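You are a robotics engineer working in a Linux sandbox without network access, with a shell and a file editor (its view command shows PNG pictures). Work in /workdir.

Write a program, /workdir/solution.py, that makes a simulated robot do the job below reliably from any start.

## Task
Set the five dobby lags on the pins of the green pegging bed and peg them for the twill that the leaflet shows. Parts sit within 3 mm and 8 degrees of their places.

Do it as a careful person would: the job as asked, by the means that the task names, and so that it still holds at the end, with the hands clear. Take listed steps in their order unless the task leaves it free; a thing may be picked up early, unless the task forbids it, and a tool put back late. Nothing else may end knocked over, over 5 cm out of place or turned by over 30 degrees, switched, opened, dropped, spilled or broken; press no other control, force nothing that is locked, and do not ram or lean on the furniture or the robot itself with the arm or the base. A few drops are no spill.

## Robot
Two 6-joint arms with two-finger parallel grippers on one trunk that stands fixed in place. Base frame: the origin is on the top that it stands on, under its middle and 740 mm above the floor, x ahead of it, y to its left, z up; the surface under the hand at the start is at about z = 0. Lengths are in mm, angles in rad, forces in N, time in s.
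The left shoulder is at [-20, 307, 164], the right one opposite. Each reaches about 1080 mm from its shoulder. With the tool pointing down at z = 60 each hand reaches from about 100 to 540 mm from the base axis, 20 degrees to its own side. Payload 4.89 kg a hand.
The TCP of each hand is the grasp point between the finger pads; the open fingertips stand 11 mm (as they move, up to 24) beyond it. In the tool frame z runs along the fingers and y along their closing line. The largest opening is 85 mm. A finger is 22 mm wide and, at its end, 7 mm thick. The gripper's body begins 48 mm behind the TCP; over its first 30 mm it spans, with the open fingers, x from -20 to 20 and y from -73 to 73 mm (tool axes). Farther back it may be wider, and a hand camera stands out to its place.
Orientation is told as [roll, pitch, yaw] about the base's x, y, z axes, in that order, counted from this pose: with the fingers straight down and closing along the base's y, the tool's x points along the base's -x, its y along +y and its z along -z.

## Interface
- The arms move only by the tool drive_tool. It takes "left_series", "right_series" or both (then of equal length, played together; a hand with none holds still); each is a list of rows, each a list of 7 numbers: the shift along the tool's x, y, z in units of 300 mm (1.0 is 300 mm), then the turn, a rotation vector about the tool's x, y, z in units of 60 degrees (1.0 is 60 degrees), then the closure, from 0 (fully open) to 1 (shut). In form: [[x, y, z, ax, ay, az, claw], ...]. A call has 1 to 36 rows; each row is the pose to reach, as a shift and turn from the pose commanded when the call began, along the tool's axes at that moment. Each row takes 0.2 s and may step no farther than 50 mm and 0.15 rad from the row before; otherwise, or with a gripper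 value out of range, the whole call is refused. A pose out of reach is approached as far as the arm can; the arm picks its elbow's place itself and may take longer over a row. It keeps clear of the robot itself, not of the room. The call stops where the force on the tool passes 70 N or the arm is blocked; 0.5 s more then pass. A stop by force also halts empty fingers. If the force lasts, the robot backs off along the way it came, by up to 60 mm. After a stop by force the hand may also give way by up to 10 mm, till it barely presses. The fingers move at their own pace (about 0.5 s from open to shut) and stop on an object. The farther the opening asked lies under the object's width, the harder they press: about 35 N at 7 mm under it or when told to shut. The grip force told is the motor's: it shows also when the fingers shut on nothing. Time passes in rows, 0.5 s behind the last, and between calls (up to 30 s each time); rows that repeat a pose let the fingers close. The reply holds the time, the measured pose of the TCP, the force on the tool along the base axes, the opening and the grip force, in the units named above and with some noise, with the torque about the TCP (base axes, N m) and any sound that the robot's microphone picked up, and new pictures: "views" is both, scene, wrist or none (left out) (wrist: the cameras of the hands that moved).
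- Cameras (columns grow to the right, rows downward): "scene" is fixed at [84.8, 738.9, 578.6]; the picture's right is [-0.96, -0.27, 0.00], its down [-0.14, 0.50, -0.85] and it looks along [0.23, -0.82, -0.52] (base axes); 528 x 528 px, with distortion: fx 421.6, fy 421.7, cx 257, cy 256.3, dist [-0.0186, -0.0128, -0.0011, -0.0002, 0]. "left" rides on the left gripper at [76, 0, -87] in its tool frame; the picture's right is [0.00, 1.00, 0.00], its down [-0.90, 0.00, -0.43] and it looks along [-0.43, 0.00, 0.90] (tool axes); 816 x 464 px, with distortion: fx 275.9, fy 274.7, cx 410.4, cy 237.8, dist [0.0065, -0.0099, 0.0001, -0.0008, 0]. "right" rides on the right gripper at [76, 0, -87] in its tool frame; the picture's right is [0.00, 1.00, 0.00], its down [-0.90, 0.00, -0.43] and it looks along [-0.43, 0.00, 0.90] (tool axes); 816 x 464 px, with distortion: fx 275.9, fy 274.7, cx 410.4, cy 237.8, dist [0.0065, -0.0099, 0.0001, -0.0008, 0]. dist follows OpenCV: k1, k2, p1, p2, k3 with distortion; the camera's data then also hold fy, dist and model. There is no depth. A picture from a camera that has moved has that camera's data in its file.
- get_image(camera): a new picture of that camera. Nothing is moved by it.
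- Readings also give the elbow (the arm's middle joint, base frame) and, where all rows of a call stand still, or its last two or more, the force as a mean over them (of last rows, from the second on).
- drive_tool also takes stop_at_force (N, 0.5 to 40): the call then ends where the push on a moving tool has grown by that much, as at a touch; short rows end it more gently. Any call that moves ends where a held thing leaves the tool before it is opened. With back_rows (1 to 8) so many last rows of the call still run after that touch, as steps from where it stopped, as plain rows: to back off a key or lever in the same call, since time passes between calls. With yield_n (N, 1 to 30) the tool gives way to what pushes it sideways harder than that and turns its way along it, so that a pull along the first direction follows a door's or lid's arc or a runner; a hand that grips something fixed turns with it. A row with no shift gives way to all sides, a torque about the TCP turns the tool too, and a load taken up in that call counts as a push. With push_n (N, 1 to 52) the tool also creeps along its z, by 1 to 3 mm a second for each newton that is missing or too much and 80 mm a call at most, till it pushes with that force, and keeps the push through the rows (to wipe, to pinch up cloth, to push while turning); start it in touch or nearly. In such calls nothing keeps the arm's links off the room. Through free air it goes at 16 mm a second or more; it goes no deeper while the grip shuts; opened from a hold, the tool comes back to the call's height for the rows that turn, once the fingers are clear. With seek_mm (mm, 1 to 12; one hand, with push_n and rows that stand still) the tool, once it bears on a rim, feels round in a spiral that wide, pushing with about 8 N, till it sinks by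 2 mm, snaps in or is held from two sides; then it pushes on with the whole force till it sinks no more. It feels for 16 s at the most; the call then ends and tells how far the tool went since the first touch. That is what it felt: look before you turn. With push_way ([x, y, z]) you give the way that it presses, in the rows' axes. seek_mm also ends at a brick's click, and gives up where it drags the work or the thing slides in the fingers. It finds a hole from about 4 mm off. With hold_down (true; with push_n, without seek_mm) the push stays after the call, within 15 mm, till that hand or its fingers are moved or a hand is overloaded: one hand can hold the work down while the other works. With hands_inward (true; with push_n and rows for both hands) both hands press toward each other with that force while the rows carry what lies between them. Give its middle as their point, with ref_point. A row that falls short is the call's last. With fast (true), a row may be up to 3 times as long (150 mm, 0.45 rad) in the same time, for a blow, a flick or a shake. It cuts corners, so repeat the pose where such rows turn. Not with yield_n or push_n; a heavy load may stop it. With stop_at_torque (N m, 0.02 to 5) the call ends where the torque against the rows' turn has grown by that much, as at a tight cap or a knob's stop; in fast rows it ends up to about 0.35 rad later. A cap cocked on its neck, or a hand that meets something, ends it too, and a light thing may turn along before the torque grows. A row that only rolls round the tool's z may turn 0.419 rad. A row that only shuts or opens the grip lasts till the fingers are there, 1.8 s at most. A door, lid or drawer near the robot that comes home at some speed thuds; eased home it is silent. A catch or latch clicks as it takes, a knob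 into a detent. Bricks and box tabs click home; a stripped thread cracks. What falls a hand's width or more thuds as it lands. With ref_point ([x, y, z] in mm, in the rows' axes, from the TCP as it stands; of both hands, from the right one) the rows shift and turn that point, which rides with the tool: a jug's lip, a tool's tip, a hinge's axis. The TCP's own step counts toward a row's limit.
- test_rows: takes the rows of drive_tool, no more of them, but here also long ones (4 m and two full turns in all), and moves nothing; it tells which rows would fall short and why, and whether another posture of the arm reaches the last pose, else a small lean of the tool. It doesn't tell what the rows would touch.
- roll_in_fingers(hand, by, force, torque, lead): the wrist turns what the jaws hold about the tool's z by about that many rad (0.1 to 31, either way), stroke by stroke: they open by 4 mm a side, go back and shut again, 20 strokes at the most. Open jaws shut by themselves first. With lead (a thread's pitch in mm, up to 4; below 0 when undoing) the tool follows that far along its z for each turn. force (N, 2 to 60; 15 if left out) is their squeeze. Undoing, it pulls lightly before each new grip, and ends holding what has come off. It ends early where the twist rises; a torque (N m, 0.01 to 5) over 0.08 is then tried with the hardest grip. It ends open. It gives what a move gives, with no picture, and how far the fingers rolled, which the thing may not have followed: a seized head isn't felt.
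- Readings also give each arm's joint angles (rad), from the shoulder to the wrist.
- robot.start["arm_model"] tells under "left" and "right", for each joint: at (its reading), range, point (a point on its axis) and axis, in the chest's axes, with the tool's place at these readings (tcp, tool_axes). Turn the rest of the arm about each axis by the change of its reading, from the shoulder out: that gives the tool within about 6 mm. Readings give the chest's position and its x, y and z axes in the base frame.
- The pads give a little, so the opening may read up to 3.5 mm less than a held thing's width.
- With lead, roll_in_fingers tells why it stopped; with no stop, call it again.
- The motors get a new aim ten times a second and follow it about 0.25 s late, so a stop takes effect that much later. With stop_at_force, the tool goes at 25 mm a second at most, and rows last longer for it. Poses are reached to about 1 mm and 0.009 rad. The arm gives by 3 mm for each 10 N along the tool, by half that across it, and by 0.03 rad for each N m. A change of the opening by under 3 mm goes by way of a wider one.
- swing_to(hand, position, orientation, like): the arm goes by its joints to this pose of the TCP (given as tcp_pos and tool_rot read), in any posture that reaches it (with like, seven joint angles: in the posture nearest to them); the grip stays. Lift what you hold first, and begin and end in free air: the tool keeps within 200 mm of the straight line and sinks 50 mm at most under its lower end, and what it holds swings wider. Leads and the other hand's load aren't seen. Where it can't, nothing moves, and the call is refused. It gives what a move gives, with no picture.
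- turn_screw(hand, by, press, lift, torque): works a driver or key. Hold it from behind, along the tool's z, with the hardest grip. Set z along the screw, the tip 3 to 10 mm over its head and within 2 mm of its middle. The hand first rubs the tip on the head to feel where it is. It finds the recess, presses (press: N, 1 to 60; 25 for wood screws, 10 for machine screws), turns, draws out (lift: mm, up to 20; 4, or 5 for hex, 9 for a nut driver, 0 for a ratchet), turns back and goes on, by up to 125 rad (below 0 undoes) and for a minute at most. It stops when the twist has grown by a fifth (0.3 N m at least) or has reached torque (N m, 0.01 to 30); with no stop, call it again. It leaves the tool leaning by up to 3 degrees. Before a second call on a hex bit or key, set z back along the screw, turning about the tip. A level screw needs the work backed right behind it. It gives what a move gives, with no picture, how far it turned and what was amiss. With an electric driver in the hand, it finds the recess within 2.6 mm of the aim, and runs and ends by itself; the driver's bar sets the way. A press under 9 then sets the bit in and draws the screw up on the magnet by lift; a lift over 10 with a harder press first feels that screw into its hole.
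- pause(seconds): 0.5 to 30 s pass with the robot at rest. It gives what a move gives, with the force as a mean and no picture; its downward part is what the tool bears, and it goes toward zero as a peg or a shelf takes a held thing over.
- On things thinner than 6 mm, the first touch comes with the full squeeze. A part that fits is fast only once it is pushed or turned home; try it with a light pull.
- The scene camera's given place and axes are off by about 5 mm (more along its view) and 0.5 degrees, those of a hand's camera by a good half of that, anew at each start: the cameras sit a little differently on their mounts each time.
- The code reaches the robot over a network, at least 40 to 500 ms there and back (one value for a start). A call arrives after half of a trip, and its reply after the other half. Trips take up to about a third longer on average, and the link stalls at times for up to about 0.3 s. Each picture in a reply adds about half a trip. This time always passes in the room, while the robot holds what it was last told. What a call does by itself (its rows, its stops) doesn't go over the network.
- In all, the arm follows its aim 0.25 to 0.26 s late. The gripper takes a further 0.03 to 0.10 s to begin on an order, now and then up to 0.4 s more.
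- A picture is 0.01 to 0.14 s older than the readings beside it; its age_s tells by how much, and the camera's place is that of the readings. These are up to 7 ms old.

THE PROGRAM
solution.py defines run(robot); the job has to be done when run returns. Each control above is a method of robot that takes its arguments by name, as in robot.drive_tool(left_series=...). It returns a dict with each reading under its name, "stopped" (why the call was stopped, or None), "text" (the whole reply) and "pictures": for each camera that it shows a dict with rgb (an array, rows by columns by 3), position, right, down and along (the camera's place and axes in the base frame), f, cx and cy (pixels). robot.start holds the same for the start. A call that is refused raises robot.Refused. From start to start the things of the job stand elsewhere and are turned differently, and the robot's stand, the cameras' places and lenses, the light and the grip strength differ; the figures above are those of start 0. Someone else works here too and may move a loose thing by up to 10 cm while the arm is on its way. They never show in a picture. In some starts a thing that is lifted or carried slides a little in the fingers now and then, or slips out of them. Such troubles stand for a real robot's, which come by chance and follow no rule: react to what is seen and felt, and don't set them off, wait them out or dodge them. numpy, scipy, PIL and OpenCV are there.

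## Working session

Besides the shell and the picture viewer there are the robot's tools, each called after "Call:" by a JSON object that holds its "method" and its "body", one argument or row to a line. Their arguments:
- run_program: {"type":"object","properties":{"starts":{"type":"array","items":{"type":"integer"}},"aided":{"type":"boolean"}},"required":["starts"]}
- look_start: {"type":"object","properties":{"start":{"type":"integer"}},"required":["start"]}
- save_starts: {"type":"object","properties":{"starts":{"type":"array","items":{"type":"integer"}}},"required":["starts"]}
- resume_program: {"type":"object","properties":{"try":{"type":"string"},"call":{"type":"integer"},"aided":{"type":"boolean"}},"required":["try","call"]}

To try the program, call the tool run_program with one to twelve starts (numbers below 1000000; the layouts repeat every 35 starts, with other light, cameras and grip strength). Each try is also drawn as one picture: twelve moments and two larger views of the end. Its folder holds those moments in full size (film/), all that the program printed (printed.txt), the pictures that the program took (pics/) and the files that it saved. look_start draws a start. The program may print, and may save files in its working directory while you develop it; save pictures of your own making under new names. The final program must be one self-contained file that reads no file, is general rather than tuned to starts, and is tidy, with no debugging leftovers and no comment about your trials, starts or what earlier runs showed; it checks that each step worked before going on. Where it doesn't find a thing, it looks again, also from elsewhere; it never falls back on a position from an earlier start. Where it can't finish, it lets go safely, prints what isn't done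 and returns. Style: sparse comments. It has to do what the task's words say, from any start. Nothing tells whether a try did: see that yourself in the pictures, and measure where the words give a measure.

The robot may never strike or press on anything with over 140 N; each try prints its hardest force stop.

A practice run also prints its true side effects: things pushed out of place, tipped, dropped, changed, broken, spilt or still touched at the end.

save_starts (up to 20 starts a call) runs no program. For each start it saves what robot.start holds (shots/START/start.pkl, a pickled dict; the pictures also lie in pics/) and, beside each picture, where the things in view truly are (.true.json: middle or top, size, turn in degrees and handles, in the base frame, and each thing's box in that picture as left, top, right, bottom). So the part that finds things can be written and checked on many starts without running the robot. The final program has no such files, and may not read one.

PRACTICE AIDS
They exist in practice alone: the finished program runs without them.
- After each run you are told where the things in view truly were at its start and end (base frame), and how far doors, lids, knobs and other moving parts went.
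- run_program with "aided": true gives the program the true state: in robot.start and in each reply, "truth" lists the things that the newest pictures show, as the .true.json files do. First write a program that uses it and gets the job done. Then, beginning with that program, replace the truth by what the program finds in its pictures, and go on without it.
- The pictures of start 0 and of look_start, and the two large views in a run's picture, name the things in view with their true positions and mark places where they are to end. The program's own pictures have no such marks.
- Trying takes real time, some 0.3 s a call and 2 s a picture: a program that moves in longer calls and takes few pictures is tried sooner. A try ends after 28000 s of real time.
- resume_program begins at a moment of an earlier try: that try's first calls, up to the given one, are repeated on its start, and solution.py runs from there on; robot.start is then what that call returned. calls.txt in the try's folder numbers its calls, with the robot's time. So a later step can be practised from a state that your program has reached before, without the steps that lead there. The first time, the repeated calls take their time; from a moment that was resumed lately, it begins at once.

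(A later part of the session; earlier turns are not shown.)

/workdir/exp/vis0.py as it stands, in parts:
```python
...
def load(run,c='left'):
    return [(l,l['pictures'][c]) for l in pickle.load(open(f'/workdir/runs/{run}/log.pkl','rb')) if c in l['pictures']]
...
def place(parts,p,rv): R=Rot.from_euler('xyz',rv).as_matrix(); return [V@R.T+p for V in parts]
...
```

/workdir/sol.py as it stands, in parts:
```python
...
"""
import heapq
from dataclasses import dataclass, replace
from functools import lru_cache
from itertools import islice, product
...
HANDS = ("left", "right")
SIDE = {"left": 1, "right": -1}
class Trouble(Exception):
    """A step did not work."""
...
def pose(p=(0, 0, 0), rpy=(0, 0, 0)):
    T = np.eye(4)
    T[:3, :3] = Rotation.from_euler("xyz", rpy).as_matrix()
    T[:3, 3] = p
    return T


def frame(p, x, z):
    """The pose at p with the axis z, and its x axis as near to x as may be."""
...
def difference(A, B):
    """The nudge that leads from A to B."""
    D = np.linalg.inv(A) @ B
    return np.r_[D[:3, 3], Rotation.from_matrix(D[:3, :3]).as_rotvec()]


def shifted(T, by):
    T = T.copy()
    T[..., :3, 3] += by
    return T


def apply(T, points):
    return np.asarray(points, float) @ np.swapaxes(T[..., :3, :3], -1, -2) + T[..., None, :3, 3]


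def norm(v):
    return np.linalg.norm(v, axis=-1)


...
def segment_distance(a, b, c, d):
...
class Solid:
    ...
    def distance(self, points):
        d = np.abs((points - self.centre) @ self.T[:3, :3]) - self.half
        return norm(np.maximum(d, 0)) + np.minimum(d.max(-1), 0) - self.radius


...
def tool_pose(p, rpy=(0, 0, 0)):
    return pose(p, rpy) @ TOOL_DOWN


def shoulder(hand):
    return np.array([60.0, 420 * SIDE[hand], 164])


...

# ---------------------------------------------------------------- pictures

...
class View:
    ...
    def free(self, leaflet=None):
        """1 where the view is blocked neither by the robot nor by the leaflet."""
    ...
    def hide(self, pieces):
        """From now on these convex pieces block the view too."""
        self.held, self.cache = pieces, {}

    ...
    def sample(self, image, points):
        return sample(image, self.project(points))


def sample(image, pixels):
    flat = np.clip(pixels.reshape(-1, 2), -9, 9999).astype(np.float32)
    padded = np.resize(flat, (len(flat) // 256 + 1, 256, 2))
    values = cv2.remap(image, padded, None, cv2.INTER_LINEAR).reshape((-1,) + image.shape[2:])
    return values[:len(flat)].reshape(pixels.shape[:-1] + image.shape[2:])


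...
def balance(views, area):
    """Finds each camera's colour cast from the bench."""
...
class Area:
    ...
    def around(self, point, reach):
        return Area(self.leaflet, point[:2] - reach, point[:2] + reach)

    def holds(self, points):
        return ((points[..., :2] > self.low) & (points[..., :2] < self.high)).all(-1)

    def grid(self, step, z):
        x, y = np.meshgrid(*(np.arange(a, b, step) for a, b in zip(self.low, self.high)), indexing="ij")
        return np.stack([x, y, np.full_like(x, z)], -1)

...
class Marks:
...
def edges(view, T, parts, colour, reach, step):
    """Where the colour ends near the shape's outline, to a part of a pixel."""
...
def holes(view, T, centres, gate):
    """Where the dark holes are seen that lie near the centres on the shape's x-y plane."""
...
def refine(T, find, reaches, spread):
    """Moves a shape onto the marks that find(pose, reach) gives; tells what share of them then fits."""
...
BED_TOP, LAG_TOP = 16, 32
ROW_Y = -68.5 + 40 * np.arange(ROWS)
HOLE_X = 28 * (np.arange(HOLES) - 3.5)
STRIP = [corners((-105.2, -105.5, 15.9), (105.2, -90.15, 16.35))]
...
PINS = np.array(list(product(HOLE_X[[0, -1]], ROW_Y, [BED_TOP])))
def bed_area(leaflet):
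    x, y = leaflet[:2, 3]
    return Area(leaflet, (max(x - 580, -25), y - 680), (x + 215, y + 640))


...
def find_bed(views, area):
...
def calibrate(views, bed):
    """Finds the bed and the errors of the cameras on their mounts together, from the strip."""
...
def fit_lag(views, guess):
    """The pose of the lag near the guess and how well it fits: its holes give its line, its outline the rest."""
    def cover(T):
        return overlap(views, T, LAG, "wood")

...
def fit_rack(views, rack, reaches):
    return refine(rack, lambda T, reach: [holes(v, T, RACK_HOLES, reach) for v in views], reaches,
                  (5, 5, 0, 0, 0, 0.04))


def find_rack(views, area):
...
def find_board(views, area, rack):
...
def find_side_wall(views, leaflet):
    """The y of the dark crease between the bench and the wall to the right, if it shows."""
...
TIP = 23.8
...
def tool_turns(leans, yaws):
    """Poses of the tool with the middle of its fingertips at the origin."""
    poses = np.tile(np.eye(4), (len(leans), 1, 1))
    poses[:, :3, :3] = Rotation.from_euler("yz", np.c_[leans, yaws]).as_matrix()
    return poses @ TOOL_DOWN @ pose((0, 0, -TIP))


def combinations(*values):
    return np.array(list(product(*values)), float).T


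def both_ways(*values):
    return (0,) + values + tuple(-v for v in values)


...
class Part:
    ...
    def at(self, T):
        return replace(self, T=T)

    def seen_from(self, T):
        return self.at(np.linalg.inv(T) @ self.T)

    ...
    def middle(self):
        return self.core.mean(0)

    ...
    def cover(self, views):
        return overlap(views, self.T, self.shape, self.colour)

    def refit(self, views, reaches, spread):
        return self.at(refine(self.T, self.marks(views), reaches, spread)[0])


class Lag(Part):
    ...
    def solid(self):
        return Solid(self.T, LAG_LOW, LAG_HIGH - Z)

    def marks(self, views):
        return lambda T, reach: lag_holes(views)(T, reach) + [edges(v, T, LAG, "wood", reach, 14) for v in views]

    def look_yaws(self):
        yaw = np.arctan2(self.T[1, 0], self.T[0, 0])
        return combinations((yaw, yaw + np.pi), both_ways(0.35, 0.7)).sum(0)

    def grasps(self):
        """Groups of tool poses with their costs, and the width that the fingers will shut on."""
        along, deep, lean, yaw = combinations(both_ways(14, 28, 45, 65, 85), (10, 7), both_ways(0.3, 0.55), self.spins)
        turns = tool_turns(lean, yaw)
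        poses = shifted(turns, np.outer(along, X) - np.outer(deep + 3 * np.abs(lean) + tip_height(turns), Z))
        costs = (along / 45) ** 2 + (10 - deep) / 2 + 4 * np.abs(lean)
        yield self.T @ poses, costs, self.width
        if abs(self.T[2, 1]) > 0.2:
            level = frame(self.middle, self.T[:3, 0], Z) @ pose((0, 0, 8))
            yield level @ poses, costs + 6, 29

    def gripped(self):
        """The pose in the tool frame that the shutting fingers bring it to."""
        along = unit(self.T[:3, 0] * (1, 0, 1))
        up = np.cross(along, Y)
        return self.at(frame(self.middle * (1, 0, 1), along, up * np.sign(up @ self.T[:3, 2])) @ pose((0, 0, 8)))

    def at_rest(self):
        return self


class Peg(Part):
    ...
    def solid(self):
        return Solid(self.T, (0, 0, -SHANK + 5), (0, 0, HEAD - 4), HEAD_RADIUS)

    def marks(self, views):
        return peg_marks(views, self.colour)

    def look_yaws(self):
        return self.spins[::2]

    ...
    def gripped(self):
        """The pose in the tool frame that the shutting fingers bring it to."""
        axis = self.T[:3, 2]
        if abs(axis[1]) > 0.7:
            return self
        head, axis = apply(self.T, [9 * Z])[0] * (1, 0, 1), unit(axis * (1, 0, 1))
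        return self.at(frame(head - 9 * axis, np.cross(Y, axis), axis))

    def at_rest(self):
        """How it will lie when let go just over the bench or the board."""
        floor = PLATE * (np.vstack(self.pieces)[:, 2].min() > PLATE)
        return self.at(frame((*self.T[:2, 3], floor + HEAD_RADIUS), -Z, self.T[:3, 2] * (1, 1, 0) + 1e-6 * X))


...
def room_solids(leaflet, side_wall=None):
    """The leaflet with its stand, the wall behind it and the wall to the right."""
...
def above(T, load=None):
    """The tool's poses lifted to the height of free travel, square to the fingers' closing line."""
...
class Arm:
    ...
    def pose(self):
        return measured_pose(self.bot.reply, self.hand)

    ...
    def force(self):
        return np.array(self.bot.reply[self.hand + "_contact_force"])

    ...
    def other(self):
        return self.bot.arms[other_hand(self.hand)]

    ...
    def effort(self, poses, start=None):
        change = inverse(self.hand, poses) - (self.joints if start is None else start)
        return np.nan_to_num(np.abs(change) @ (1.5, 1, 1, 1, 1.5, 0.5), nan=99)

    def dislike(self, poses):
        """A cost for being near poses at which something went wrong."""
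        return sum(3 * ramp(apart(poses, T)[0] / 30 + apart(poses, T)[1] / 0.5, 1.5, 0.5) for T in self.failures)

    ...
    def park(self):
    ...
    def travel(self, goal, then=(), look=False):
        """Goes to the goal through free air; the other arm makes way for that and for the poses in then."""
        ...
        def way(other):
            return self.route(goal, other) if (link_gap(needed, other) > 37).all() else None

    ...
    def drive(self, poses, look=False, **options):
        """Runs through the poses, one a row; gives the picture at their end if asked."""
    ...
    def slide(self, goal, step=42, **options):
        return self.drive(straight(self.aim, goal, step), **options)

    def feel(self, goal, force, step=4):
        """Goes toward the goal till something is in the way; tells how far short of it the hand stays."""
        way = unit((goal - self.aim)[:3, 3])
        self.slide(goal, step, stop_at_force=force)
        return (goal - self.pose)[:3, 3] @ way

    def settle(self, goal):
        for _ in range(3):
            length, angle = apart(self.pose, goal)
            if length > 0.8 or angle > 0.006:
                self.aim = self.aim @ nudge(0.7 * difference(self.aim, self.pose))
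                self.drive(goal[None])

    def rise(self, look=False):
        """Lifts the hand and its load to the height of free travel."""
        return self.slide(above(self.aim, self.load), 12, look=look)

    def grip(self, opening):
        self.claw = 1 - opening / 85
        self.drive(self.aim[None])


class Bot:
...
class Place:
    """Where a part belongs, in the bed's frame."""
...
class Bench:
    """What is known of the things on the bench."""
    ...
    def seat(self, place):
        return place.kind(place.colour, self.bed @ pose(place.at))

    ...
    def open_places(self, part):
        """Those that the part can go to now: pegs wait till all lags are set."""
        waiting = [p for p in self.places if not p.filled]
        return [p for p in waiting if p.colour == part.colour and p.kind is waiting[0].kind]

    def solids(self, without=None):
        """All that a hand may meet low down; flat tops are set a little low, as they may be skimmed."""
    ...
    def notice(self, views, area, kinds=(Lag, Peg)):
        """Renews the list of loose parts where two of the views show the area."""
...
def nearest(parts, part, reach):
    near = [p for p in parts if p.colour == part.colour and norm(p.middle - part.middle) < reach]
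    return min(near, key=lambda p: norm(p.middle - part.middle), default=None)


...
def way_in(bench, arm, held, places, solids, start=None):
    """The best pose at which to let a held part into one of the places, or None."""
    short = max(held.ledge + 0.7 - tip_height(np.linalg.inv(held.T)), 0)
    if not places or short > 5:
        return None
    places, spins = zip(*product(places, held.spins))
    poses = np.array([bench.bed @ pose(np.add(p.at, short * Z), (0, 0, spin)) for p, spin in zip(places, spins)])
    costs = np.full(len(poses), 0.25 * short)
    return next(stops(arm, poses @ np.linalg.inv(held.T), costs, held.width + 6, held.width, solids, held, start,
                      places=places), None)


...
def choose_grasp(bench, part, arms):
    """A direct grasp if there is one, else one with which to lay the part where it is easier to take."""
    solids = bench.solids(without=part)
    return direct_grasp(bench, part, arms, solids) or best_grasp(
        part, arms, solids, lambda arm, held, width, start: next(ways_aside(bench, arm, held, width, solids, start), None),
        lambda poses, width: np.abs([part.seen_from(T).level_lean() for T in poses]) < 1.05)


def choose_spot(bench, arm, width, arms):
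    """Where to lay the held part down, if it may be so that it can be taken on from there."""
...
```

```bash
cd /workdir && sed -i 's/held.width + 6, held.width/held.width + 5, held.width/' src/n_plan.py && cat > src/p_job.py <<'E'


# ---------------------------------------------------------------- looking round

SURVEY = [(470, 400, 280, 0.15), (370, 380, 250, 0.45), (270, 130, 250, 0.45), (430, 110, 270, 0.1)]
STRIP_VIEWS = [(0, (40, 0, 80)), (0.45, (20, 0, 70)), (0, (50, 30, 140)),
               (-0.35, (60, 0, 90)), (0, (40, -30, 80)), (0.45, (20, 0, 70))]
WIDE = [(30, -80, 210), (30, 80, 210)]
ALL_ROUND = np.arange(12) * np.pi / 6
CAMERA = np.array([76.0, 0, -87])


class Eyes:
    """Takes the hand cameras to where they see what is needed."""

    def __init__(self, bot, bench):
        self.bot, self.bench = bot, bench
        self.random = np.random.default_rng(1)

    def first_of(self, arm, poses):
        """A view from the first of the poses that the arm gets to, as a list of one or none."""
        for goal in poses[arm.spare(poses, load=arm.load) > 0][:3]:
            with suppress(Trouble):
                return [arm.travel(goal, look=True)]
        return []

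    def hidden(self, poses, target):
        eyes = apply(poses, [CAMERA])
        posts = np.array([shoulder(hand) for hand in HANDS] + [(-12, 0, 100)])
        behind = (segment_distance(eyes, target, posts * (1, 1, 0), posts) < (68, 68, 50)).any(1)
        share = np.linspace(0.1, 1, 10)[:, None]
        return behind | (self.bot.room[0].distance(eyes * share + target * (1 - share)) < 0).any(1)

    def look_at(self, target, spots, yaws=ALL_ROUND, arms=None, whim=0.0):
        """Views in which the target lies at each of the spots of the tool frame."""
        lean, yaw, scale = combinations(both_ways(0.3, 0.55), yaws, (1, 1.5, 2.2))
        turns = tool_turns(lean, yaw)
        options = []
        for arm in arms or self.bot.arms.values():
            poses = np.stack([shifted(turns, target - apply(turns, np.multiply(spot, 1.0)[None] * scale[:, None, None])[:, 0])
                              for spot in spots], 1)
            flat = poses.reshape(-1, 4, 4)
            spare = arm.spare(flat, load=arm.load, other=arm.other.fixed_links).reshape(len(yaw), -1).min(1)
            each = 5 * self.hidden(flat, target) + arm.dislike(flat) + 0.06 * arm.effort(flat)
            costs = (each.reshape(len(yaw), -1).sum(1) + 2.5 * np.abs(lean) + 4 * (scale - 1)
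                     + whim * self.random.random(len(yaw)))
            options += [(costs[k], arm, poses[k]) for k in np.flatnonzero(spare > 0)]
        for _, arm, poses in sorted(options, key=lambda option: option[0])[:3]:
            with suppress(Trouble):
                poses = poses[np.argsort(arm.effort(poses))]
                return [arm.travel(T, poses, look=True) for T in poses]
        raise Trouble("no view of it can be had")

    def find_leaflet(self):
        views = [self.bot.view(name, self.bot.robot.start) for name in self.bot.cameras]
        for attempt in range(3):
            leaflet, score = find_leaflet(views)
            if score > 0.45:
                return leaflet
            for hand, arm in self.bot.arms.items():
                views += self.first_of(arm, np.array([tool_pose((x, SIDE[hand] * (90 + 70 * attempt), 420), (0, -0.1, 0))
                                                      for x in (350, 300, 400)]))
                arm.park()
            views.append(self.bot.view("scene"))
        raise Trouble("the leaflet was not found")

    def survey(self, shift):
        views = []
        for hand in HANDS[::-1]:
            arm = self.bot.arms[hand]
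            for x, y, z, lean in SURVEY:
                views += self.first_of(arm, np.array([
                    tool_pose((x + dx - shift, SIDE[hand] * (y - dy), z + shift), (0, lean, 0))
                    for dy in range(0, 161, 40) for dx in both_ways(30)]))
            arm.park()
        return views

    def strip_views(self, bed):
        views = []
        for arm in self.bot.arms.values():
            for k, (lean, spot) in enumerate(STRIP_VIEWS):
                yaws, leans = combinations(k - 2.5 + np.array(both_ways(0.2, 0.4)), (lean, lean / 2, 0))
                turns = tool_turns(leans, yaws)
                views += self.first_of(arm, shifted(turns, apply(bed, STRIP[0]).mean(0) - apply(turns, [spot])[:, 0]))
            arm.park()
        return views

    def read_plan(self, leaflet):
        for x, y, z in ((-70, -100, 170), (-70, -100, 200), (-100, -70, 190), (-50, -120, 230), (-120, -110, 160)):
            for arm in self.bot.arms.values():
                for view in self.first_of(arm, (leaflet @ tool_pose((x, y, z), (0, -0.7, 0)))[None]):
                    plan = read_plan(view, leaflet)
                    if plan:
                        return plan
        raise Trouble("the leaflet could not be read")

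    def get_bearings(self):
        """Finds the fixed things, the errors of the cameras, the loose parts and the plan."""
        bot, bench = self.bot, self.bench
        leaflet = self.find_leaflet()
        bot.room = room_solids(leaflet)
        for shift in (0, 40, 80):
            views = self.survey(shift)
            balance(views, bed_area(leaflet))
            bed = find_bed(views, bed_area(leaflet))
            if bed is not None:
                bench.bed, fits = calibrate(self.strip_views(bed) + views, bed)
                debug("calibration", fits, bench.bed)  # DEBUG
                if fits > 0.5:
                    break
        else:
            raise Trouble("the bed was not found")
        leaflet = find_leaflet(views, leaflet)[0]
        bot.room = room_solids(leaflet, find_side_wall(views, leaflet))
        bench.area = bed_area(leaflet)
        bench.rack = find_rack(views, bench.area)
        bench.board = find_board(views, bench.area, bench.rack)
        bench.notice(views, bench.area)
        debug("found", len(bench.loose), bench.rack, bench.board)  # DEBUG
        bench.places += [Place(Peg, colour, (HOLE_X[hole], ROW_Y[row], LAG_TOP),
                               f"the {colour} peg in hole {hole} of lag {row + 1}")
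                         for (row, hole), colour in self.read_plan(leaflet).items()]

    def look_round(self, point, whim=0.0):
        point = np.r_[point[:2], 15]
        views = self.look_at(point, WIDE, whim=whim)
        self.bench.notice(views, self.bench.area.around(point, 230))

    def search(self, near, enough):
        """Looks at the bench piece by piece, beginning near a point, till enough() holds."""
        area = self.bench.area
        points = area.grid(170, 15).reshape(-1, 3) + np.r_[self.random.uniform(30, 110, 2), 0]
        for point in sorted(points[area.holds(points)], key=lambda point: norm(point - near)):
            if not enough() and all(solid.distance(point) > 0 for solid in self.bot.room):
                with suppress(Trouble):
                    self.look_round(point, whim=2)

    def inspect(self, part):
        """The part as close views show it, with its neighbours."""
        bench = self.bench
        views = self.look_at(part.middle, part.spots, part.look_yaws(), whim=min(part.tries - 1, 2) * 1.5)
        if bench.rack is not None:
            rack, fits = fit_rack(views, bench.rack, (4, 3))
            bench.rack = rack if fits > 0.6 else bench.rack
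        if isinstance(part, Peg):
            bench.notice(views, bench.area.around(part.middle, 75), [Peg])
            seen = nearest(bench.loose, part, 25)
        else:
            T, fits = fit_lag(views, part.T)
            seen = part if fits > 0.7 else None
            part.T = T
        if seen is None:
            bench.loose = [p for p in bench.loose if p is not part]
            raise Trouble("it is no longer there")
        seen.tries = part.tries
        debug("inspect", seen.colour, seen.T, seen.cover(views))  # DEBUG
        return seen

    def bed_marks(self, views):
        """Marks that tell where the bed is: its strip, and the open holes of the lags on it."""
        filled = [p.at for p in self.bench.places if p.filled]
        centres = [(x, y, LAG_TOP - 1.3) for x, y in product(HOLE_X[1:-1], ROW_Y)
                   if (0, y, LAG_TOP) in filled and (x, y, LAG_TOP) not in filled]
        return lambda T, reach: [marks for v in views for marks in (
            edges(v, T, STRIP, "brass", reach, 8), holes(v, T, np.reshape(centres, (-1, 3)), reach))]

    def bed_is_still(self, view):
        bed = self.bench.bed
        if sum(marks.sought for marks in self.bed_marks([view])(bed, 3)) < 16:
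            return True
        seen, fits = refine(bed, self.bed_marks([view]), (5, 3, 2), (2, 2, 0, 0, 0, 0.01))
        debug("  bed", fits, difference(bed, seen))  # DEBUG
        return fits > 0.25 and norm(apply(seen, PINS) - apply(bed, PINS)).max() < 2

    def find_bed_again(self, arms=None):
        bench = self.bench
        for whim in (0, 3, 3):
            views = self.look_at(bench.bed[:3, 3], WIDE, arms=arms, whim=whim)
            guesses = (lambda: bench.bed, lambda: find_bed(views, bench.area.around(bench.bed[:3, 3], 330)))
            for guess in filter(lambda T: T is not None, (make() for make in guesses)):
                bed, fits = refine(guess, self.bed_marks(views), (8, 5, 3, 2), (5, 5, 0, 0, 0, 0.03))
                debug("  bed again", fits, difference(bench.bed, bed))  # DEBUG
                if fits > 0.5:
                    bench.bed = bed
                    return views
        raise Trouble("the bed was not found again")


# ---------------------------------------------------------------- the work

class Job:
    def __init__(self, robot):
        self.bot, self.bench = Bot(robot), Bench()
        self.eyes = Eyes(self.bot, self.bench)
        self.arms = list(self.bot.arms.values())
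        self.last_seen = np.array([350.0, 0, 0])

    def take(self, part):
        """Picks the part up and gives the grasp."""
        grasp = choose_grasp(self.bench, part, self.arms)
        if grasp is None:
            raise Trouble("there is no room to take it")
        arm = grasp.arm
        debug("take", arm.hand, grasp.cost, grasp.opening, grasp.width, grasp.T, grasp.place and grasp.place.name)  # DEBUG
        arm.claw = 1 - grasp.opening / 85
        view = arm.travel(above(grasp.T), [grasp.T], look=True)
        seen = part.at(frame(part.T[:3, 3], X, Z)) if False else part.refit([view], (6, 3, 2), (2, 2, 0, 0, 0, 0))
        debug("  hover", seen.cover([view]), difference(part.T, seen.T)[:3])  # DEBUG
        if view.sample(view.free(), part.middle) > 0.99 and (
                seen.cover([view]) < 0.5 or norm(seen.middle - part.middle) > 3):
            raise Trouble("it has moved")
        arm.settle(above(grasp.T))
        short = arm.feel(grasp.T, 5)
        debug("  down", short, arm.force, difference(grasp.T, arm.pose))  # DEBUG
        if short > 3:
            arm.failures.append(grasp.T)
            raise Trouble("the fingers met something")
        if arm.force[2] > 2.5:
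            arm.slide(shifted(arm.pose, 0.8 * Z))
        arm.grip(0)
        debug("  shut", arm.opening, arm.force)  # DEBUG
        if abs(arm.opening - grasp.width) > 5.5:
            arm.failures.append(grasp.T)
            arm.grip(grasp.opening)
            raise Trouble("the fingers did not shut on it")
        self.bench.loose.remove(part)
        arm.load = part.seen_from(arm.pose).gripped()
        self.check_load(arm, arm.rise(look=True))
        return grasp

    def check_load(self, arm, view):
        """Makes sure that the part is still held and follows any slide of it; tells how far it slid."""
        if view is None or arm.opening < 5:
            raise Trouble("it slipped from the fingers")
        before = arm.load.at(view.tool @ arm.load.T)
        seen = before.refit([view], (8, 5, 3, 2), (2, 0, 2, 0, 0.1, 0))
        debug("  load", arm.opening, before.cover([view]), seen.cover([view]), difference(before.T, seen.T)[[0, 2, 4]], truth_of(self.bot, before))  # DEBUG
        slid = norm(seen.core - before.core).max()
        if slid > 1.5:
            arm.load = seen.seen_from(view.tool)
        view.hide(seen.pieces)
        return slid

    def aim_at_place(self, arm):
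        """Brings the held part over an open place, till neither it nor the bed is seen to shift."""
        for _ in range(5):
            stop = way_in(self.bench, arm, arm.load, self.bench.open_places(arm.load), self.bench.solids())
            if stop is None or abs(arm.opening - arm.load.width) > 1.5:
                break
            view = arm.travel(above(stop.T, arm.load), [stop.T], look=True)
            slid = self.check_load(arm, view)
            if not self.eyes.bed_is_still(view):
                self.eyes.find_bed_again([arm])
            elif slid <= 1.5:
                return stop
        return None

    def insert(self, arm, stop, seek):
        """Lowers the held part into its place; tells whether it went in."""
        depth = arm.load.depth
        near = shifted(stop.T, (depth + 4) * Z)
        if arm.feel(near, 5, step=5) < 2:
            arm.settle(near)
            debug("  near", difference(near, arm.pose))  # DEBUG
            arm.feel(shifted(stop.T, -2 * Z), 10, step=3)
        debug("  in", stop.place.name, stop.cost, (arm.pose - stop.T)[:3, 3], arm.force, self.bot.reply["stopped"])  # DEBUG
        if seek and 5 < (arm.pose - stop.T)[2, 3] < depth + 3:
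            arm.drive(np.array([arm.aim] * 3), push_n=12, seek_mm=5, push_way=(-arm.aim[2, :3]).tolist())
            debug("  seek", (arm.pose - stop.T)[:3, 3], arm.force, self.bot.reply["stopped"])  # DEBUG
        return (arm.pose - stop.T)[2, 3] < 5 and arm.opening > 5

    def let_go(self, arm, opening):
        """Eases off, opens the fingers and lifts the hand; gives the view from there."""
        arm.slide(shifted(arm.aim, Z * max((arm.pose - arm.aim)[2, 3], 0)))
        arm.grip(opening)
        arm.load = None
        return arm.rise(look=True)

    def set_in_place(self, arm):
        for attempt in range(3):
            stop = self.aim_at_place(arm)
            if stop is None:
                return False
            if self.insert(arm, stop, seek=attempt > 0):
                view = self.let_go(arm, stop.opening)
                stop.place.filled = True
                self.check_place(stop.place, [view])
                return True
            arm.rise()
        return False

    def check_place(self, place, views):
        part = self.bench.seat(place)
        seen = part.refit(views, (8, 5, 3, 2), (0.4, 0.4, 4, 0, 0.05 * (place.kind is Lag), 0))
        debug("  check", place.name, part.cover(views), seen.cover(views), difference(part.T, seen.T)[:5], truth_of(self.bot, part))  # DEBUG

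    def lay_aside(self, arm):
        width = arm.opening
        stop = choose_spot(self.bench, arm, round(width), self.arms)
        if stop is None:
            raise Trouble("there is no spot to lay it down")
        debug("aside", stop.T)  # DEBUG
        self.check_load(arm, arm.travel(above(stop.T, arm.load), [stop.T], look=True))
        arm.feel(shifted(stop.T, -2 * Z), 3, step=3)
        part = arm.load.at(arm.pose @ arm.load.T).at_rest()
        self.let_go(arm, stop.opening)
        self.bench.loose.append(part)

    def bring(self, part):
        self.last_seen = part.middle
        grasp = self.take(self.eyes.inspect(part))
        if grasp.place is None or not self.set_in_place(grasp.arm):
            self.lay_aside(grasp.arm)

    def free_hands(self):
        """Lays down what is held, and lifts the hands."""
        for arm in self.arms:
            if arm.load is not None and arm.opening > 5:
                arm.rise()
                with suppress(Trouble):
                    self.lay_aside(arm)
            if arm.load is not None:
                self.last_seen = arm.pose[:3, 3]
                if arm.opening > 5:
                    arm.feel(shifted(arm.aim, -Z * arm.aim[2, 3]), 3)
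                self.let_go(arm, arm.opening + 8)
            arm.rise()

    def next_part(self):
        """A lag that no other lies on; else a peg, the standing ones first, as they are in the way."""
        def order(part):
            covered = any(isinstance(p, Lag) and p.middle[2] > part.middle[2] + 3
                          and segment_distance(*p.core, *part.core) < 22 for p in self.bench.loose)
            return covered, part.tries // 2, part.T[2, 2] < 0.9, -round(part.T[2, 3] / 6), norm(part.middle - self.last_seen)

        return min((p for p in self.bench.loose if self.bench.open_places(p) and p.tries < 8), key=order, default=None)

    def work(self):
        self.eyes.get_bearings()
        searches = 0
        for _ in range(70):
            if all(place.filled for place in self.bench.places):
                return
            part = self.next_part()
            if part is None:
                searches += 1
                if searches > 4:
                    raise Trouble("no more parts that can be taken were found")
                debug("SEARCH")  # DEBUG
                self.eyes.search(self.last_seen, self.next_part)
                continue
            part.tries += 1
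            try:
                self.bring(part)
            except (Trouble, self.bot.robot.Refused) as trouble:
                debug("TROUBLE", trouble, self.bot.reply["stopped"])  # DEBUG
                self.free_hands()
                with suppress(Trouble):
                    self.eyes.look_round(self.last_seen)


def run(robot):
    robot = logged(robot)  # DEBUG
    job = Job(robot)
    try:
        job.work()
    except (Trouble, robot.Refused) as trouble:
        print("Stopped:", trouble)
    with suppress(Trouble, robot.Refused):
        job.free_hands()
        for arm in job.arms:
            arm.park()
    missing = [place.name for place in job.bench.places if not place.filled]
    print("Not done: " + ", ".join(missing) if missing else "The lags are set and pegged.")
E
cat > exp/log.py <<'E'
import pickle, time
STATE = {}
class Logged:
    def __init__(s,r):
        s.r=r; s.start=r.start; s.Refused=r.Refused; s.f=open('log.pkl','wb'); s.n=0; s.put('start',{},r.start)
    def put(s,n,kw,rep):
        rep=dict(rep); rep['pictures']={k:{a:b for a,b in p.items() if a!='rgb'} for k,p in rep.get('pictures',{}).items()}
        pickle.dump((n,kw,rep),s.f); s.f.flush()
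    def __getattr__(s,n):
        def call(**kw):
            try: rep=getattr(s.r,n)(**kw)
            except s.r.Refused as e:
                print('REFUSED',n,e); s.n+=1; s.put(n,kw,dict(refused=str(e))); raise
            s.n+=1; STATE['n']=s.n; s.put(n,kw,rep)
            if 'short' in rep.get('text',''): print('SHORT',s.n,[l for l in rep['text'].split('\n') if 'short' in l])
            return rep
        return call
def logged(r): return r if hasattr(r,'replaying') else Logged(r)
def show(x):
    if isinstance(x,np.ndarray) and x.shape==(4,4):
        return '<%.1f %.1f %.1f tilt %.0f yaw %.1f>'%(*x[:3,3],np.degrees(np.arccos(np.clip(x[2,2],-1,1))),np.degrees(np.arctan2(x[1,0],x[0,0])))
    if isinstance(x,np.ndarray):
        if x.shape==(6,): x=np.r_[x[:3],np.degrees(x[3:])]
        return '['+' '.join('%.2f'%v if abs(v)<.5 else '%.1f'%v for v in x.ravel())+']'
    if isinstance(x,(float,np.floating)): return '%.2f'%x
    return str(x)[:110]
def debug(*a): print(STATE.get('n',0),*map(show,a),flush=True)
def truth_of(bot,part):
    c=apply(part.T,[(0,0,-8 if isinstance(part,Lag) else 2.5)])[0]
    ts=[t for t in bot.reply.get('truth',[]) if part.colour in t['name']]
    if not ts: return ''
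    t=min(ts,key=lambda t:norm(c-t['centre'])); return 'TRUE '+show((t['centre']-c)@part.T[:3,:3])+' tilt %s'%t['tilt']
E
cat > build.py <<'E'
import glob,sys
src=''.join(open(f).read() for f in sorted(glob.glob('/workdir/src/*.py')))
dev=src+'\n\n'+open('/workdir/exp/log.py').read()
open('/workdir/sol.py','w').write(dev)
if sys.argv[1:]==['final']:
    open('/workdir/solution.py','w').write(''.join(l for l in src.splitlines(True) if '# DEBUG' not in l))
elif sys.argv[1:]:
    open('/workdir/solution.py','w').write(dev+''.join('\n\n'+open(f).read() for f in sys.argv[1:] if f!='dev'))
E
python3 - <<'E'
s=open('/workdir/src/a_geom.py').read()
s=s.replace("import heapq\n","import heapq\nfrom contextlib import suppress\n")
open('/workdir/src/a_geom.py','w').write(s)
s=open('/workdir/src/p_job.py').read()
s=s.replace("part.at(frame(part.T[:3, 3], X, Z)) if False else part.refit([view], (6, 3, 2), (2, 2, 0, 0, 0, 0))","part.refit([view], (6, 3, 2), (2, 2, 0.5, 0, 0, 0) if abs(part.T[2, 2]) > 0.7 else (0.5, 2, 2, 0, 0, 0))")
s=s.replace("turns = tool_turns(lean, yaw)\n        options","turns = tool_turns(lean, yaw) @ pose((0, 0, TIP))\n        options").replace("turns = tool_turns(leans, yaws)\n","turns = tool_turns(leans, yaws) @ pose((0, 0, TIP))\n")
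open('/workdir/src/p_job.py','w').write(s)
E
python3 build.py dev && python3 -c "import sol" && python3 -m pyflakes sol.py 2>&1 | head
```

```text
python3.13: No module named pyflakes
```

Call:
{"method": "run_program", "body": {
  "starts": [0],
  "aided": true
}}

```text
start 0: the program ran to its end; ended at 1028 s after 467 calls; force stops 0; side effects: none; picture: runs/011_start0/film.png
truly, at the start (base frame, mm): pegging bed middle [340.0, -125.0, 16.0], turned -90.0 degrees; wooden lag middle [156.0, -38.0, 8.0], turned 88.0 degrees; wooden lag middle [313.0, 194.0, 17.0], turned -86.0 degrees; wooden lag middle [390.0, 177.0, 17.0], turned 88.0 degrees; wooden lag middle [185.0, 188.0, 14.0], turned 154.0 degrees; wooden lag middle [548.0, 273.0, 14.0], turned -169.0 degrees; blue dobby peg middle [163.0, -256.0, 16.0], turned -2.0 degrees; blue dobby peg middle [436.0, -523.0, 6.0], turned -179.0 degrees; blue dobby peg middle [208.0, -437.0, 16.0], turned 78.0 degrees; blue dobby peg middle [506.0, -351.0, 16.0], turned -53.0 degrees; red dobby peg middle [212.0, -370.0, 16.0], turned -112.0 degrees; blue dobby peg middle [167.0, -181.0, 16.0], turned -78.0 degrees; blue dobby peg middle [385.0, -307.0, 25.0], turned 82.0 degrees; blue dobby peg middle [462.0, -547.0, 16.0], turned 16.0 degrees; blue dobby peg middle [398.0, -512.0, 16.0], turned -32.0 degrees; red dobby peg middle [503.0, -458.0, 16.0], turned 157.0 degrees
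truly, at the end (base frame, mm): pegging bed middle [340.0, -125.0, 16.0], turned -90.0 degrees; wooden lag middle [391.0, -126.0, 24.0], turned 90.0 degrees; wooden lag middle [351.0, -125.0, 24.0], turned -90.0 degrees; wooden lag middle [431.0, -126.0, 24.0], turned 90.0 degrees; wooden lag middle [271.0, -124.0, 24.0], turned 89.0 degrees; wooden lag middle [310.0, -125.0, 24.0], turned 90.0 degrees; blue dobby peg middle [271.0, -55.0, 34.0], turned 43.0 degrees; blue dobby peg middle [310.0, -111.0, 35.0], turned 63.0 degrees; blue dobby peg middle [391.0, -168.0, 35.0], turned -24.0 degrees; red dobby peg middle [310.0, -195.0, 35.0], turned -99.0 degrees; blue dobby peg middle [271.0, -83.0, 34.0], turned -79.0 degrees; blue dobby peg middle [431.0, -168.0, 35.0], turned 96.0 degrees; blue dobby peg middle [391.0, -141.0, 35.0], turned 76.0 degrees; blue dobby peg middle [351.0, -139.0, 35.0], turned 25.0 degrees; red dobby peg middle [390.0, -196.0, 35.0], turned -129.0 degrees; blue dobby peg middle [432.0, -56.0, 35.0], turned -44.0 degrees
tilt 90 yaw 0.0> 0.85
0 take right 2.51 30.50 12.50 <435.4 -538.7 25.2 tilt 140 yaw -89.6> the blue peg in hole 1 of lag 1
0   hover 0.78 [0.30 0.05 0.8]
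0   down 0.34 [0.10 -0.10 0.6] [-0.37 0.44 -0.13 0.09 -0.11 -0.10]
0   shut 12.60 [0.40 0.10 -0.5]
0   load 12.60 0.62 0.62 [-0.13 -0.03 -0.01] TRUE [0.8 0.23 0.13] tilt 90
0   load 12.60 0.66 0.68 [0.5 -0.19 0.02] TRUE [0.22 -0.10 -0.27] tilt 0
0   bed 0.93 [-0.7 0.24 0.00 0.00 0.00 -0.02]
0   near [0.11 0.46 -0.41 0.02 -0.05 0.12]
0   in the blue peg in hole 1 of lag 1 3.83 [0.05 0.16 1.3] [-0.40 -0.7 -0.10] stopped in row 7 (right hand): the force on the tool changed by as much as was asked; the commanded pose now l
0   check the blue peg in hole 1 of lag 1 0.70 0.72 [-0.42 -0.00 -1.9 0.00 0.00] TRUE [-0.21 0.06 -0.5] tilt 0
0 inspect blue <162.6 -255.9 12.6 tilt 0 yaw 0.0> 0.90
0 take left 0.47 30.50 12.50 <162.6 -255.9 40.4 tilt 180 yaw 45.0> the blue peg in hole 2 of lag 2
0 TROUBLE the left hand did not get to its goal None
0 inspect blue <162.8 -255.9 12.7 tilt 0 yaw 0.0> 0.86
0 take left 0.50 30.50 12.50 <162.8 -255.9 40.5 tilt 180 yaw 180.0> the blue peg in hole 2 of lag 2
0 TROUBLE the left hand did not get to its goal None
0 TROUBLE it is no longer there None
0 inspect blue <162.5 -255.9 12.5 tilt 0 yaw 0.0> 0.88
0 take left 0.51 30.50 12.50 <162.5 -255.9 40.3 tilt 180 yaw -0.0> the blue peg in hole 2 of lag 2
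0 TROUBLE the left hand did not get to its goal None
0 TROUBLE it is no longer there None
0 inspect blue <162.5 -256.0 12.5 tilt 0 yaw 0.0> 0.89
0 take left 0.55 30.50 12.50 <162.5 -256.0 40.3 tilt 180 yaw -45.0> the blue peg in hole 2 of lag 2
0 TROUBLE the left hand did not get to its goal None
0 TROUBLE it is no longer there None
0 inspect blue <162.8 -256.0 12.9 tilt 0 yaw 0.0> 0.89
0 take left 0.58 30.50 12.50 <162.8 -256.0 40.7 tilt 180 yaw -90.0> the blue peg in hole 2 of lag 2
0 TROUBLE the left hand did not get to its goal None
0 TROUBLE it is no longer there None
0 inspect blue <162.6 -256.0 12.5 tilt 0 yaw 0.0> 0.90
0 take left 1.97 30.50 12.50 <165.2 -254.5 40.3 tilt 180 yaw -150.0> the blue peg in hole 2 of lag 2
0 TROUBLE the left hand did not get to its goal None
0 TROUBLE it is no longer there None
0 SEARCH
0 TROUBLE it is no longer there None
0 SEARCH
0 TROUBLE it is no longer there None
0 SEARCH
0 TROUBLE it is no longer there None
0 SEARCH
0 TROUBLE it is no longer there None
Stopped: no more parts that can be taken were found
Not done: the blue peg in hole 2 of lag 2
```

```bash
cd /workdir && head -c 13000 runs/011_start0/printed.txt | cut -c1-170 | head -120
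```

```text
0 calibration 0.99 <338.9 -125.7 0.0 tilt 0 yaw -90.4>
0 found 17 <364.5 -399.9 24.0 tilt 0 yaw 89.9> <366.1 197.3 0.0 tilt 0 yaw 93.7>
0 inspect wood <389.4 176.9 24.8 tilt 0 yaw 88.3> 0.94
0 take right 0.08 42 24 <389.4 176.9 38.6 tilt 180 yaw -91.7> lag 5
0   hover 0.94 [0.23 -0.7 0.05]
0   down -1.09 [-0.20 0.00 -0.7] [0.50 0.7 1.1 0.11 0.12 0.01]
0   shut 23.80 [-0.6 -0.8 0.30]
0   load 23.80 0.87 0.87 [1.3 -0.6 -0.01] TRUE [-0.25 0.01 0.7] tilt 0
0   load 23.80 0.85 0.85 [-0.6 -0.14 0.01] TRUE [-0.8 -0.03 0.6] tilt 1
0   bed 0.96 [-0.25 -0.10 0.00 0.00 0.00 -0.00]
0   load 23.80 0.86 0.86 [-0.11 0.22 0.01] TRUE [-0.8 -0.01 0.5] tilt 1
0   bed 0.97 [-0.49 -0.05 0.00 0.00 0.00 -0.05]
0   near [-0.42 -0.31 0.05 0.17 -0.21 0.18]
0   in lag 5 0.03 [0.31 0.22 -1.1] [-0.10 -0.8 0.30] None
0   check lag 5 0.92 0.93 [0.18 0.11 0.02 0.00 -0.01] TRUE [0.6 0.6 0.00] tilt 0
0 inspect wood <312.0 194.1 24.8 tilt 0 yaw 93.6> 0.91
0 take right 0.10 42 24 <312.0 194.1 38.6 tilt 180 yaw -86.4> lag 3
0   hover 0.93 [-0.00 -0.6 0.06]
0   down -0.19 [-0.40 -0.5 -0.10] [-0.42 0.22 0.19 0.11 0.24 0.07]
0   shut 24.10 [-0.10 0.30 0.6]
0   load 24.10 0.85 0.86 [0.7 -0.8 0.01] TRUE [-0.33 -0.01 0.01] tilt 0
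0   load 24.10 0.86 0.86 [0.15 -0.10 0.01] TRUE [0.24 0.14 0.01] tilt 0
0   bed 0.94 [-0.30 -0.23 0.00 0.00 0.00 -0.09]
0   near [-0.6 0.21 0.01 0.11 -0.07 0.24]
0   in lag 3 0.25 [0.10 -0.10 -0.41] [0.00 0.6 5.0] None
0   check lag 3 0.91 0.92 [0.16 -0.30 0.10 0.00 -0.00] TRUE [0.18 -0.40 0.00] tilt 0
0 inspect wood <183.4 187.5 21.7 tilt 2 yaw 154.4> 0.92
0 take right 0.08 42 24 <182.9 187.7 35.5 tilt 178 yaw -25.6> lag 1
0   hover 0.95 [-0.6 -0.01 0.40]
0   down 1.07 [0.20 0.5 -1.0] [0.6 -0.6 -1.0 -0.10 0.09 -0.04]
0   shut 24.10 [0.10 0.20 0.40]
0   load 24.10 0.89 0.88 [0.7 0.09 0.05] TRUE [-1.5 0.07 0.7] tilt 3
0   load 24.10 0.75 0.76 [-0.8 -0.6 -0.08] TRUE [-1.7 -0.09 0.9] tilt 2
0   bed 0.79 [-0.11 0.03 0.00 0.00 0.00 -0.11]
0   load 24.10 0.77 0.78 [0.7 -0.41 0.03] TRUE [-1.1 -0.5 1.1] tilt 3
0   bed 0.84 [-0.07 0.22 0.00 0.00 0.00 -0.12]
0   load 24.10 0.77 0.78 [-1.0 0.29 0.03] TRUE [-1.7 -0.6 1.5] tilt 2
0   bed 0.84 [-0.02 0.23 0.00 0.00 0.00 -0.12]
0   load 24.10 0.76 0.76 [0.7 -0.6 -0.04] TRUE [-0.6 -0.30 1.1] tilt 1
0   bed 0.83 [0.03 0.36 0.00 0.00 0.00 -0.15]
0   load 24.10 0.77 0.78 [0.01 -0.7 0.02] TRUE [-1.4 -0.44 2.4] tilt 2
0   bed 0.83 [-0.00 0.25 0.00 0.00 0.00 -0.12]
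0 aside <290.5 149.1 41.7 tilt 180 yaw -60.0>
0   load 24.10 0.87 0.87 [0.29 0.05 0.06] TRUE [-1.3 -0.31 3.0] tilt 1
0 inspect wood <290.2 148.2 24.5 tilt 0 yaw 119.5> 0.92
0 take right 0.08 42 24 <290.1 148.3 38.2 tilt 180 yaw 119.5> lag 1
0   hover 0.92 [-0.44 -0.40 -0.06]
0   down -0.45 [0.10 0.8 0.20] [1.0 0.5 0.44 0.01 -0.03 -0.12]
0   shut 24.20 [-0.10 -0.8 0.6]
0   load 24.20 0.87 0.88 [-2.3 -0.22 0.02] TRUE [-0.27 0.12 0.5] tilt 0
0   load 24.20 0.78 0.78 [0.9 -0.5 -0.04] TRUE [1.5 -0.31 0.8] tilt 2
0   bed 0.88 [0.08 -0.06 0.00 0.00 0.00 -0.05]
0   load 24.20 0.79 0.80 [-0.24 -0.6 -0.01] TRUE [1.2 0.35 1.6] tilt 1
0   bed 0.88 [0.24 -0.03 0.00 0.00 0.00 -0.02]
0   near [0.07 0.18 -0.01 0.11 -0.16 -0.02]
0   in lag 1 0.05 [0.48 -0.13 -1.2] [0.40 0.10 0.7] None
0   check lag 1 0.91 0.92 [-0.34 0.01 0.17 -0.00 0.01] TRUE [-1.2 0.6 0.00] tilt 0
0 inspect wood <547.5 272.2 23.0 tilt 3 yaw 10.8> 0.92
0 take left 0.10 42 24 <548.1 272.4 36.8 tilt 177 yaw -169.2> lag 2
0   hover 0.93 [0.42 0.15 -0.10]
0   down -1.17 [0.20 0.40 -0.5] [-0.17 -0.30 1.2 0.00 0.03 0.11]
0   shut 24.10 [0.40 -0.5 0.20]
0   load 24.10 0.88 0.86 [0.07 0.17 0.05] TRUE [0.22 -0.09 -0.9] tilt 3
0   load 24.10 0.85 0.86 [0.49 -0.14 -0.04] TRUE [1.3 0.46 -1.1] tilt 2
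0   bed 0.89 [0.17 -0.32 0.00 0.00 0.00 -0.03]
0   load 24.10 0.85 0.85 [0.36 -0.5 -0.00] TRUE [0.50 0.15 -0.47] tilt 1
0   bed 0.89 [0.12 -0.6 0.00 0.00 0.00 -0.08]
0   near [0.48 0.39 -0.6 -0.06 0.15 -0.02]
0   in lag 2 1.68 [-0.10 0.09 0.9] [-0.6 1.9 7.9] None
0   check lag 2 0.91 0.91 [0.15 -0.12 1.8 0.00 -0.02] TRUE [0.48 0.6 0.00] tilt 0
0 inspect wood <155.8 -37.8 16.8 tilt 1 yaw 87.8> 0.90
0 take left 0.08 42 24 <155.8 -37.6 30.6 tilt 179 yaw 87.8> lag 4
0   hover 0.92 [-0.07 0.08 -0.05]
0   down -1.05 [-0.10 0.00 -0.10] [-0.6 0.06 1.1 0.12 0.01 0.23]
0   shut 23.80 [0.00 -0.7 -0.40]
0   load 23.80 0.83 0.83 [-0.5 -0.16 -0.01] TRUE [0.36 0.39 -1.1] tilt 0
0   load 23.80 0.85 0.84 [0.22 -0.21 -0.04] TRUE [0.47 0.07 -0.9] tilt 0
0   bed 0.59 [0.30 -0.6 0.00 0.00 0.00 -0.07]
0   load 23.80 0.85 0.86 [-0.01 0.24 0.02] TRUE [-0.39 0.16 -0.6] tilt 1
0   bed 0.59 [0.30 -0.36 0.00 0.00 0.00 -0.05]
0   load 23.80 0.85 0.85 [0.09 -0.23 -0.01] TRUE [-0.13 -0.40 -0.7] tilt 1
0   bed 0.58 [0.41 -0.50 0.00 0.00 0.00 -0.08]
0   near [-0.29 0.01 0.42 -0.00 -0.13 -0.02]
0   in lag 4 1.67 [0.01 0.00 0.7] [-1.7 1.1 5.3] None
0   check lag 4 0.90 0.91 [0.15 -0.30 2.3 -0.00 -0.03] TRUE [-0.12 -0.40 0.00] tilt 0
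0 inspect blue <384.9 -307.2 22.4 tilt 0 yaw 0.0> 0.88
0 take left 0.13 30.50 12.50 <384.9 -307.2 50.2 tilt 180 yaw 90.0> the blue peg in hole 5 of lag 5
0   hover 0.89 [-0.41 0.16 0.09]
0   down -0.01 [0.5 1.0 -0.10] [-0.02 -0.05 0.01 0.00 0.00 0.01]
0   shut 13.00 [-0.6 -0.6 0.8]
0   load 13.00 0.33 0.33 [0.05 0.08 -0.00] TRUE [0.12 0.45 -0.11] tilt 0
0   load 13.00 0.56 0.57 [-0.13 0.02 -0.00] TRUE [-0.04 0.24 -0.8] tilt 0
0   bed 0.58 [0.29 -0.6 0.00 0.00 0.00 -0.08]
0   near [0.29 -0.11 0.39 -0.23 0.11 -0.04]
0   in the blue peg in hole 5 of lag 5 0.12 [0.02 0.25 0.31] [-0.9 1.6 6.8] None
0   check the blue peg in hole 5 of lag 5 0.77 0.80 [0.08 -0.5 -0.7 0.00 0.00] TRUE [-0.43 -0.08 0.5] tilt 0
0 inspect blue <505.8 -351.0 13.0 tilt 0 yaw 0.0> 0.85
0 take right 0.07 30.50 12.50 <505.8 -351.0 40.8 tilt 180 yaw 165.0> the blue peg in hole 5 of lag 4
0   hover 0.84 [0.09 -0.05 -0.02]
0   down 0.13 [0.30 0.20 -0.20] [0.17 0.19 -0.13 -0.11 0.00 -0.10]
0   shut 12.60 [1.0 0.40 0.00]
0   load 12.60 0.63 0.62 [0.06 -0.04 0.01] TRUE [0.03 -0.41 0.03] tilt 1
0   load 12.60 0.86 0.88 [-0.46 -0.29 0.01] TRUE [0.29 -0.10 0.23] tilt 1
0   bed 0.89 [0.10 -0.15 0.00 0.00 0.00 -0.16]
0   near [0.02 0.38 -0.27 0.11 0.11 0.30]
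0   in the blue peg in hole 5 of lag 4 0.14 [1.2 0.17 -0.23] [-0.6 -0.8 3.0] None
0   check the blue peg in hole 5 of lag 4 0.84 0.84 [0.11 0.14 -0.10 0.00 0.00] TRUE [-0.13 0.9 0.5] tilt 0
0 inspect red <503.0 -457.9 12.9 tilt 0 yaw 0.0> 0.88
0 take right 0.06 30.50 12.50 <503.0 -457.9 40.7 tilt 180 yaw 165.0> the red peg in hole 6 of lag 4
0   hover 0.85 [-0.23 0.12 -0.07]
0   down 0.20 [-0.30 0.5 0.7] [-0.9 0.37 -0.20 0.17 -0.11 0.30]
0   shut 13.00 [0.10 -0.40 0.30]
0   load 13.00 0.83 0.84 [-0.20 -0.36 -0.02] TRUE [0.45 0.39 -0.20] tilt 0
0   load 13.00 0.34 0.34 [-0.05 -0.00 0.00] TRUE [0.47 0.00 -0.10] tilt 0
0   bed 0.62 [-0.21 0.14 0.00 0.00 0.00 -0.11]
0   near [0.13 -0.15 0.20 -0.17 -0.06 0.03]
0   in the red peg in hole 6 of lag 4 0.16 [0.46 -0.08 0.10] [-1.0 -1.1 5.7] None
0   check the red peg in hole 6 of lag 4 0.72 0.85 [-0.5 -0.9 -0.16 0.00 0.00] TRUE [-1.1 -0.9 0.5] tilt 0
0 inspect blue <461.8 -547.1 12.9 tilt 0 yaw 0.0> 0.82
0 take right 0.05 30.50 12.50 <461.8 -547.1 40.7 tilt 180 yaw -150.0> the blue peg in hole 4 of lag 4
```

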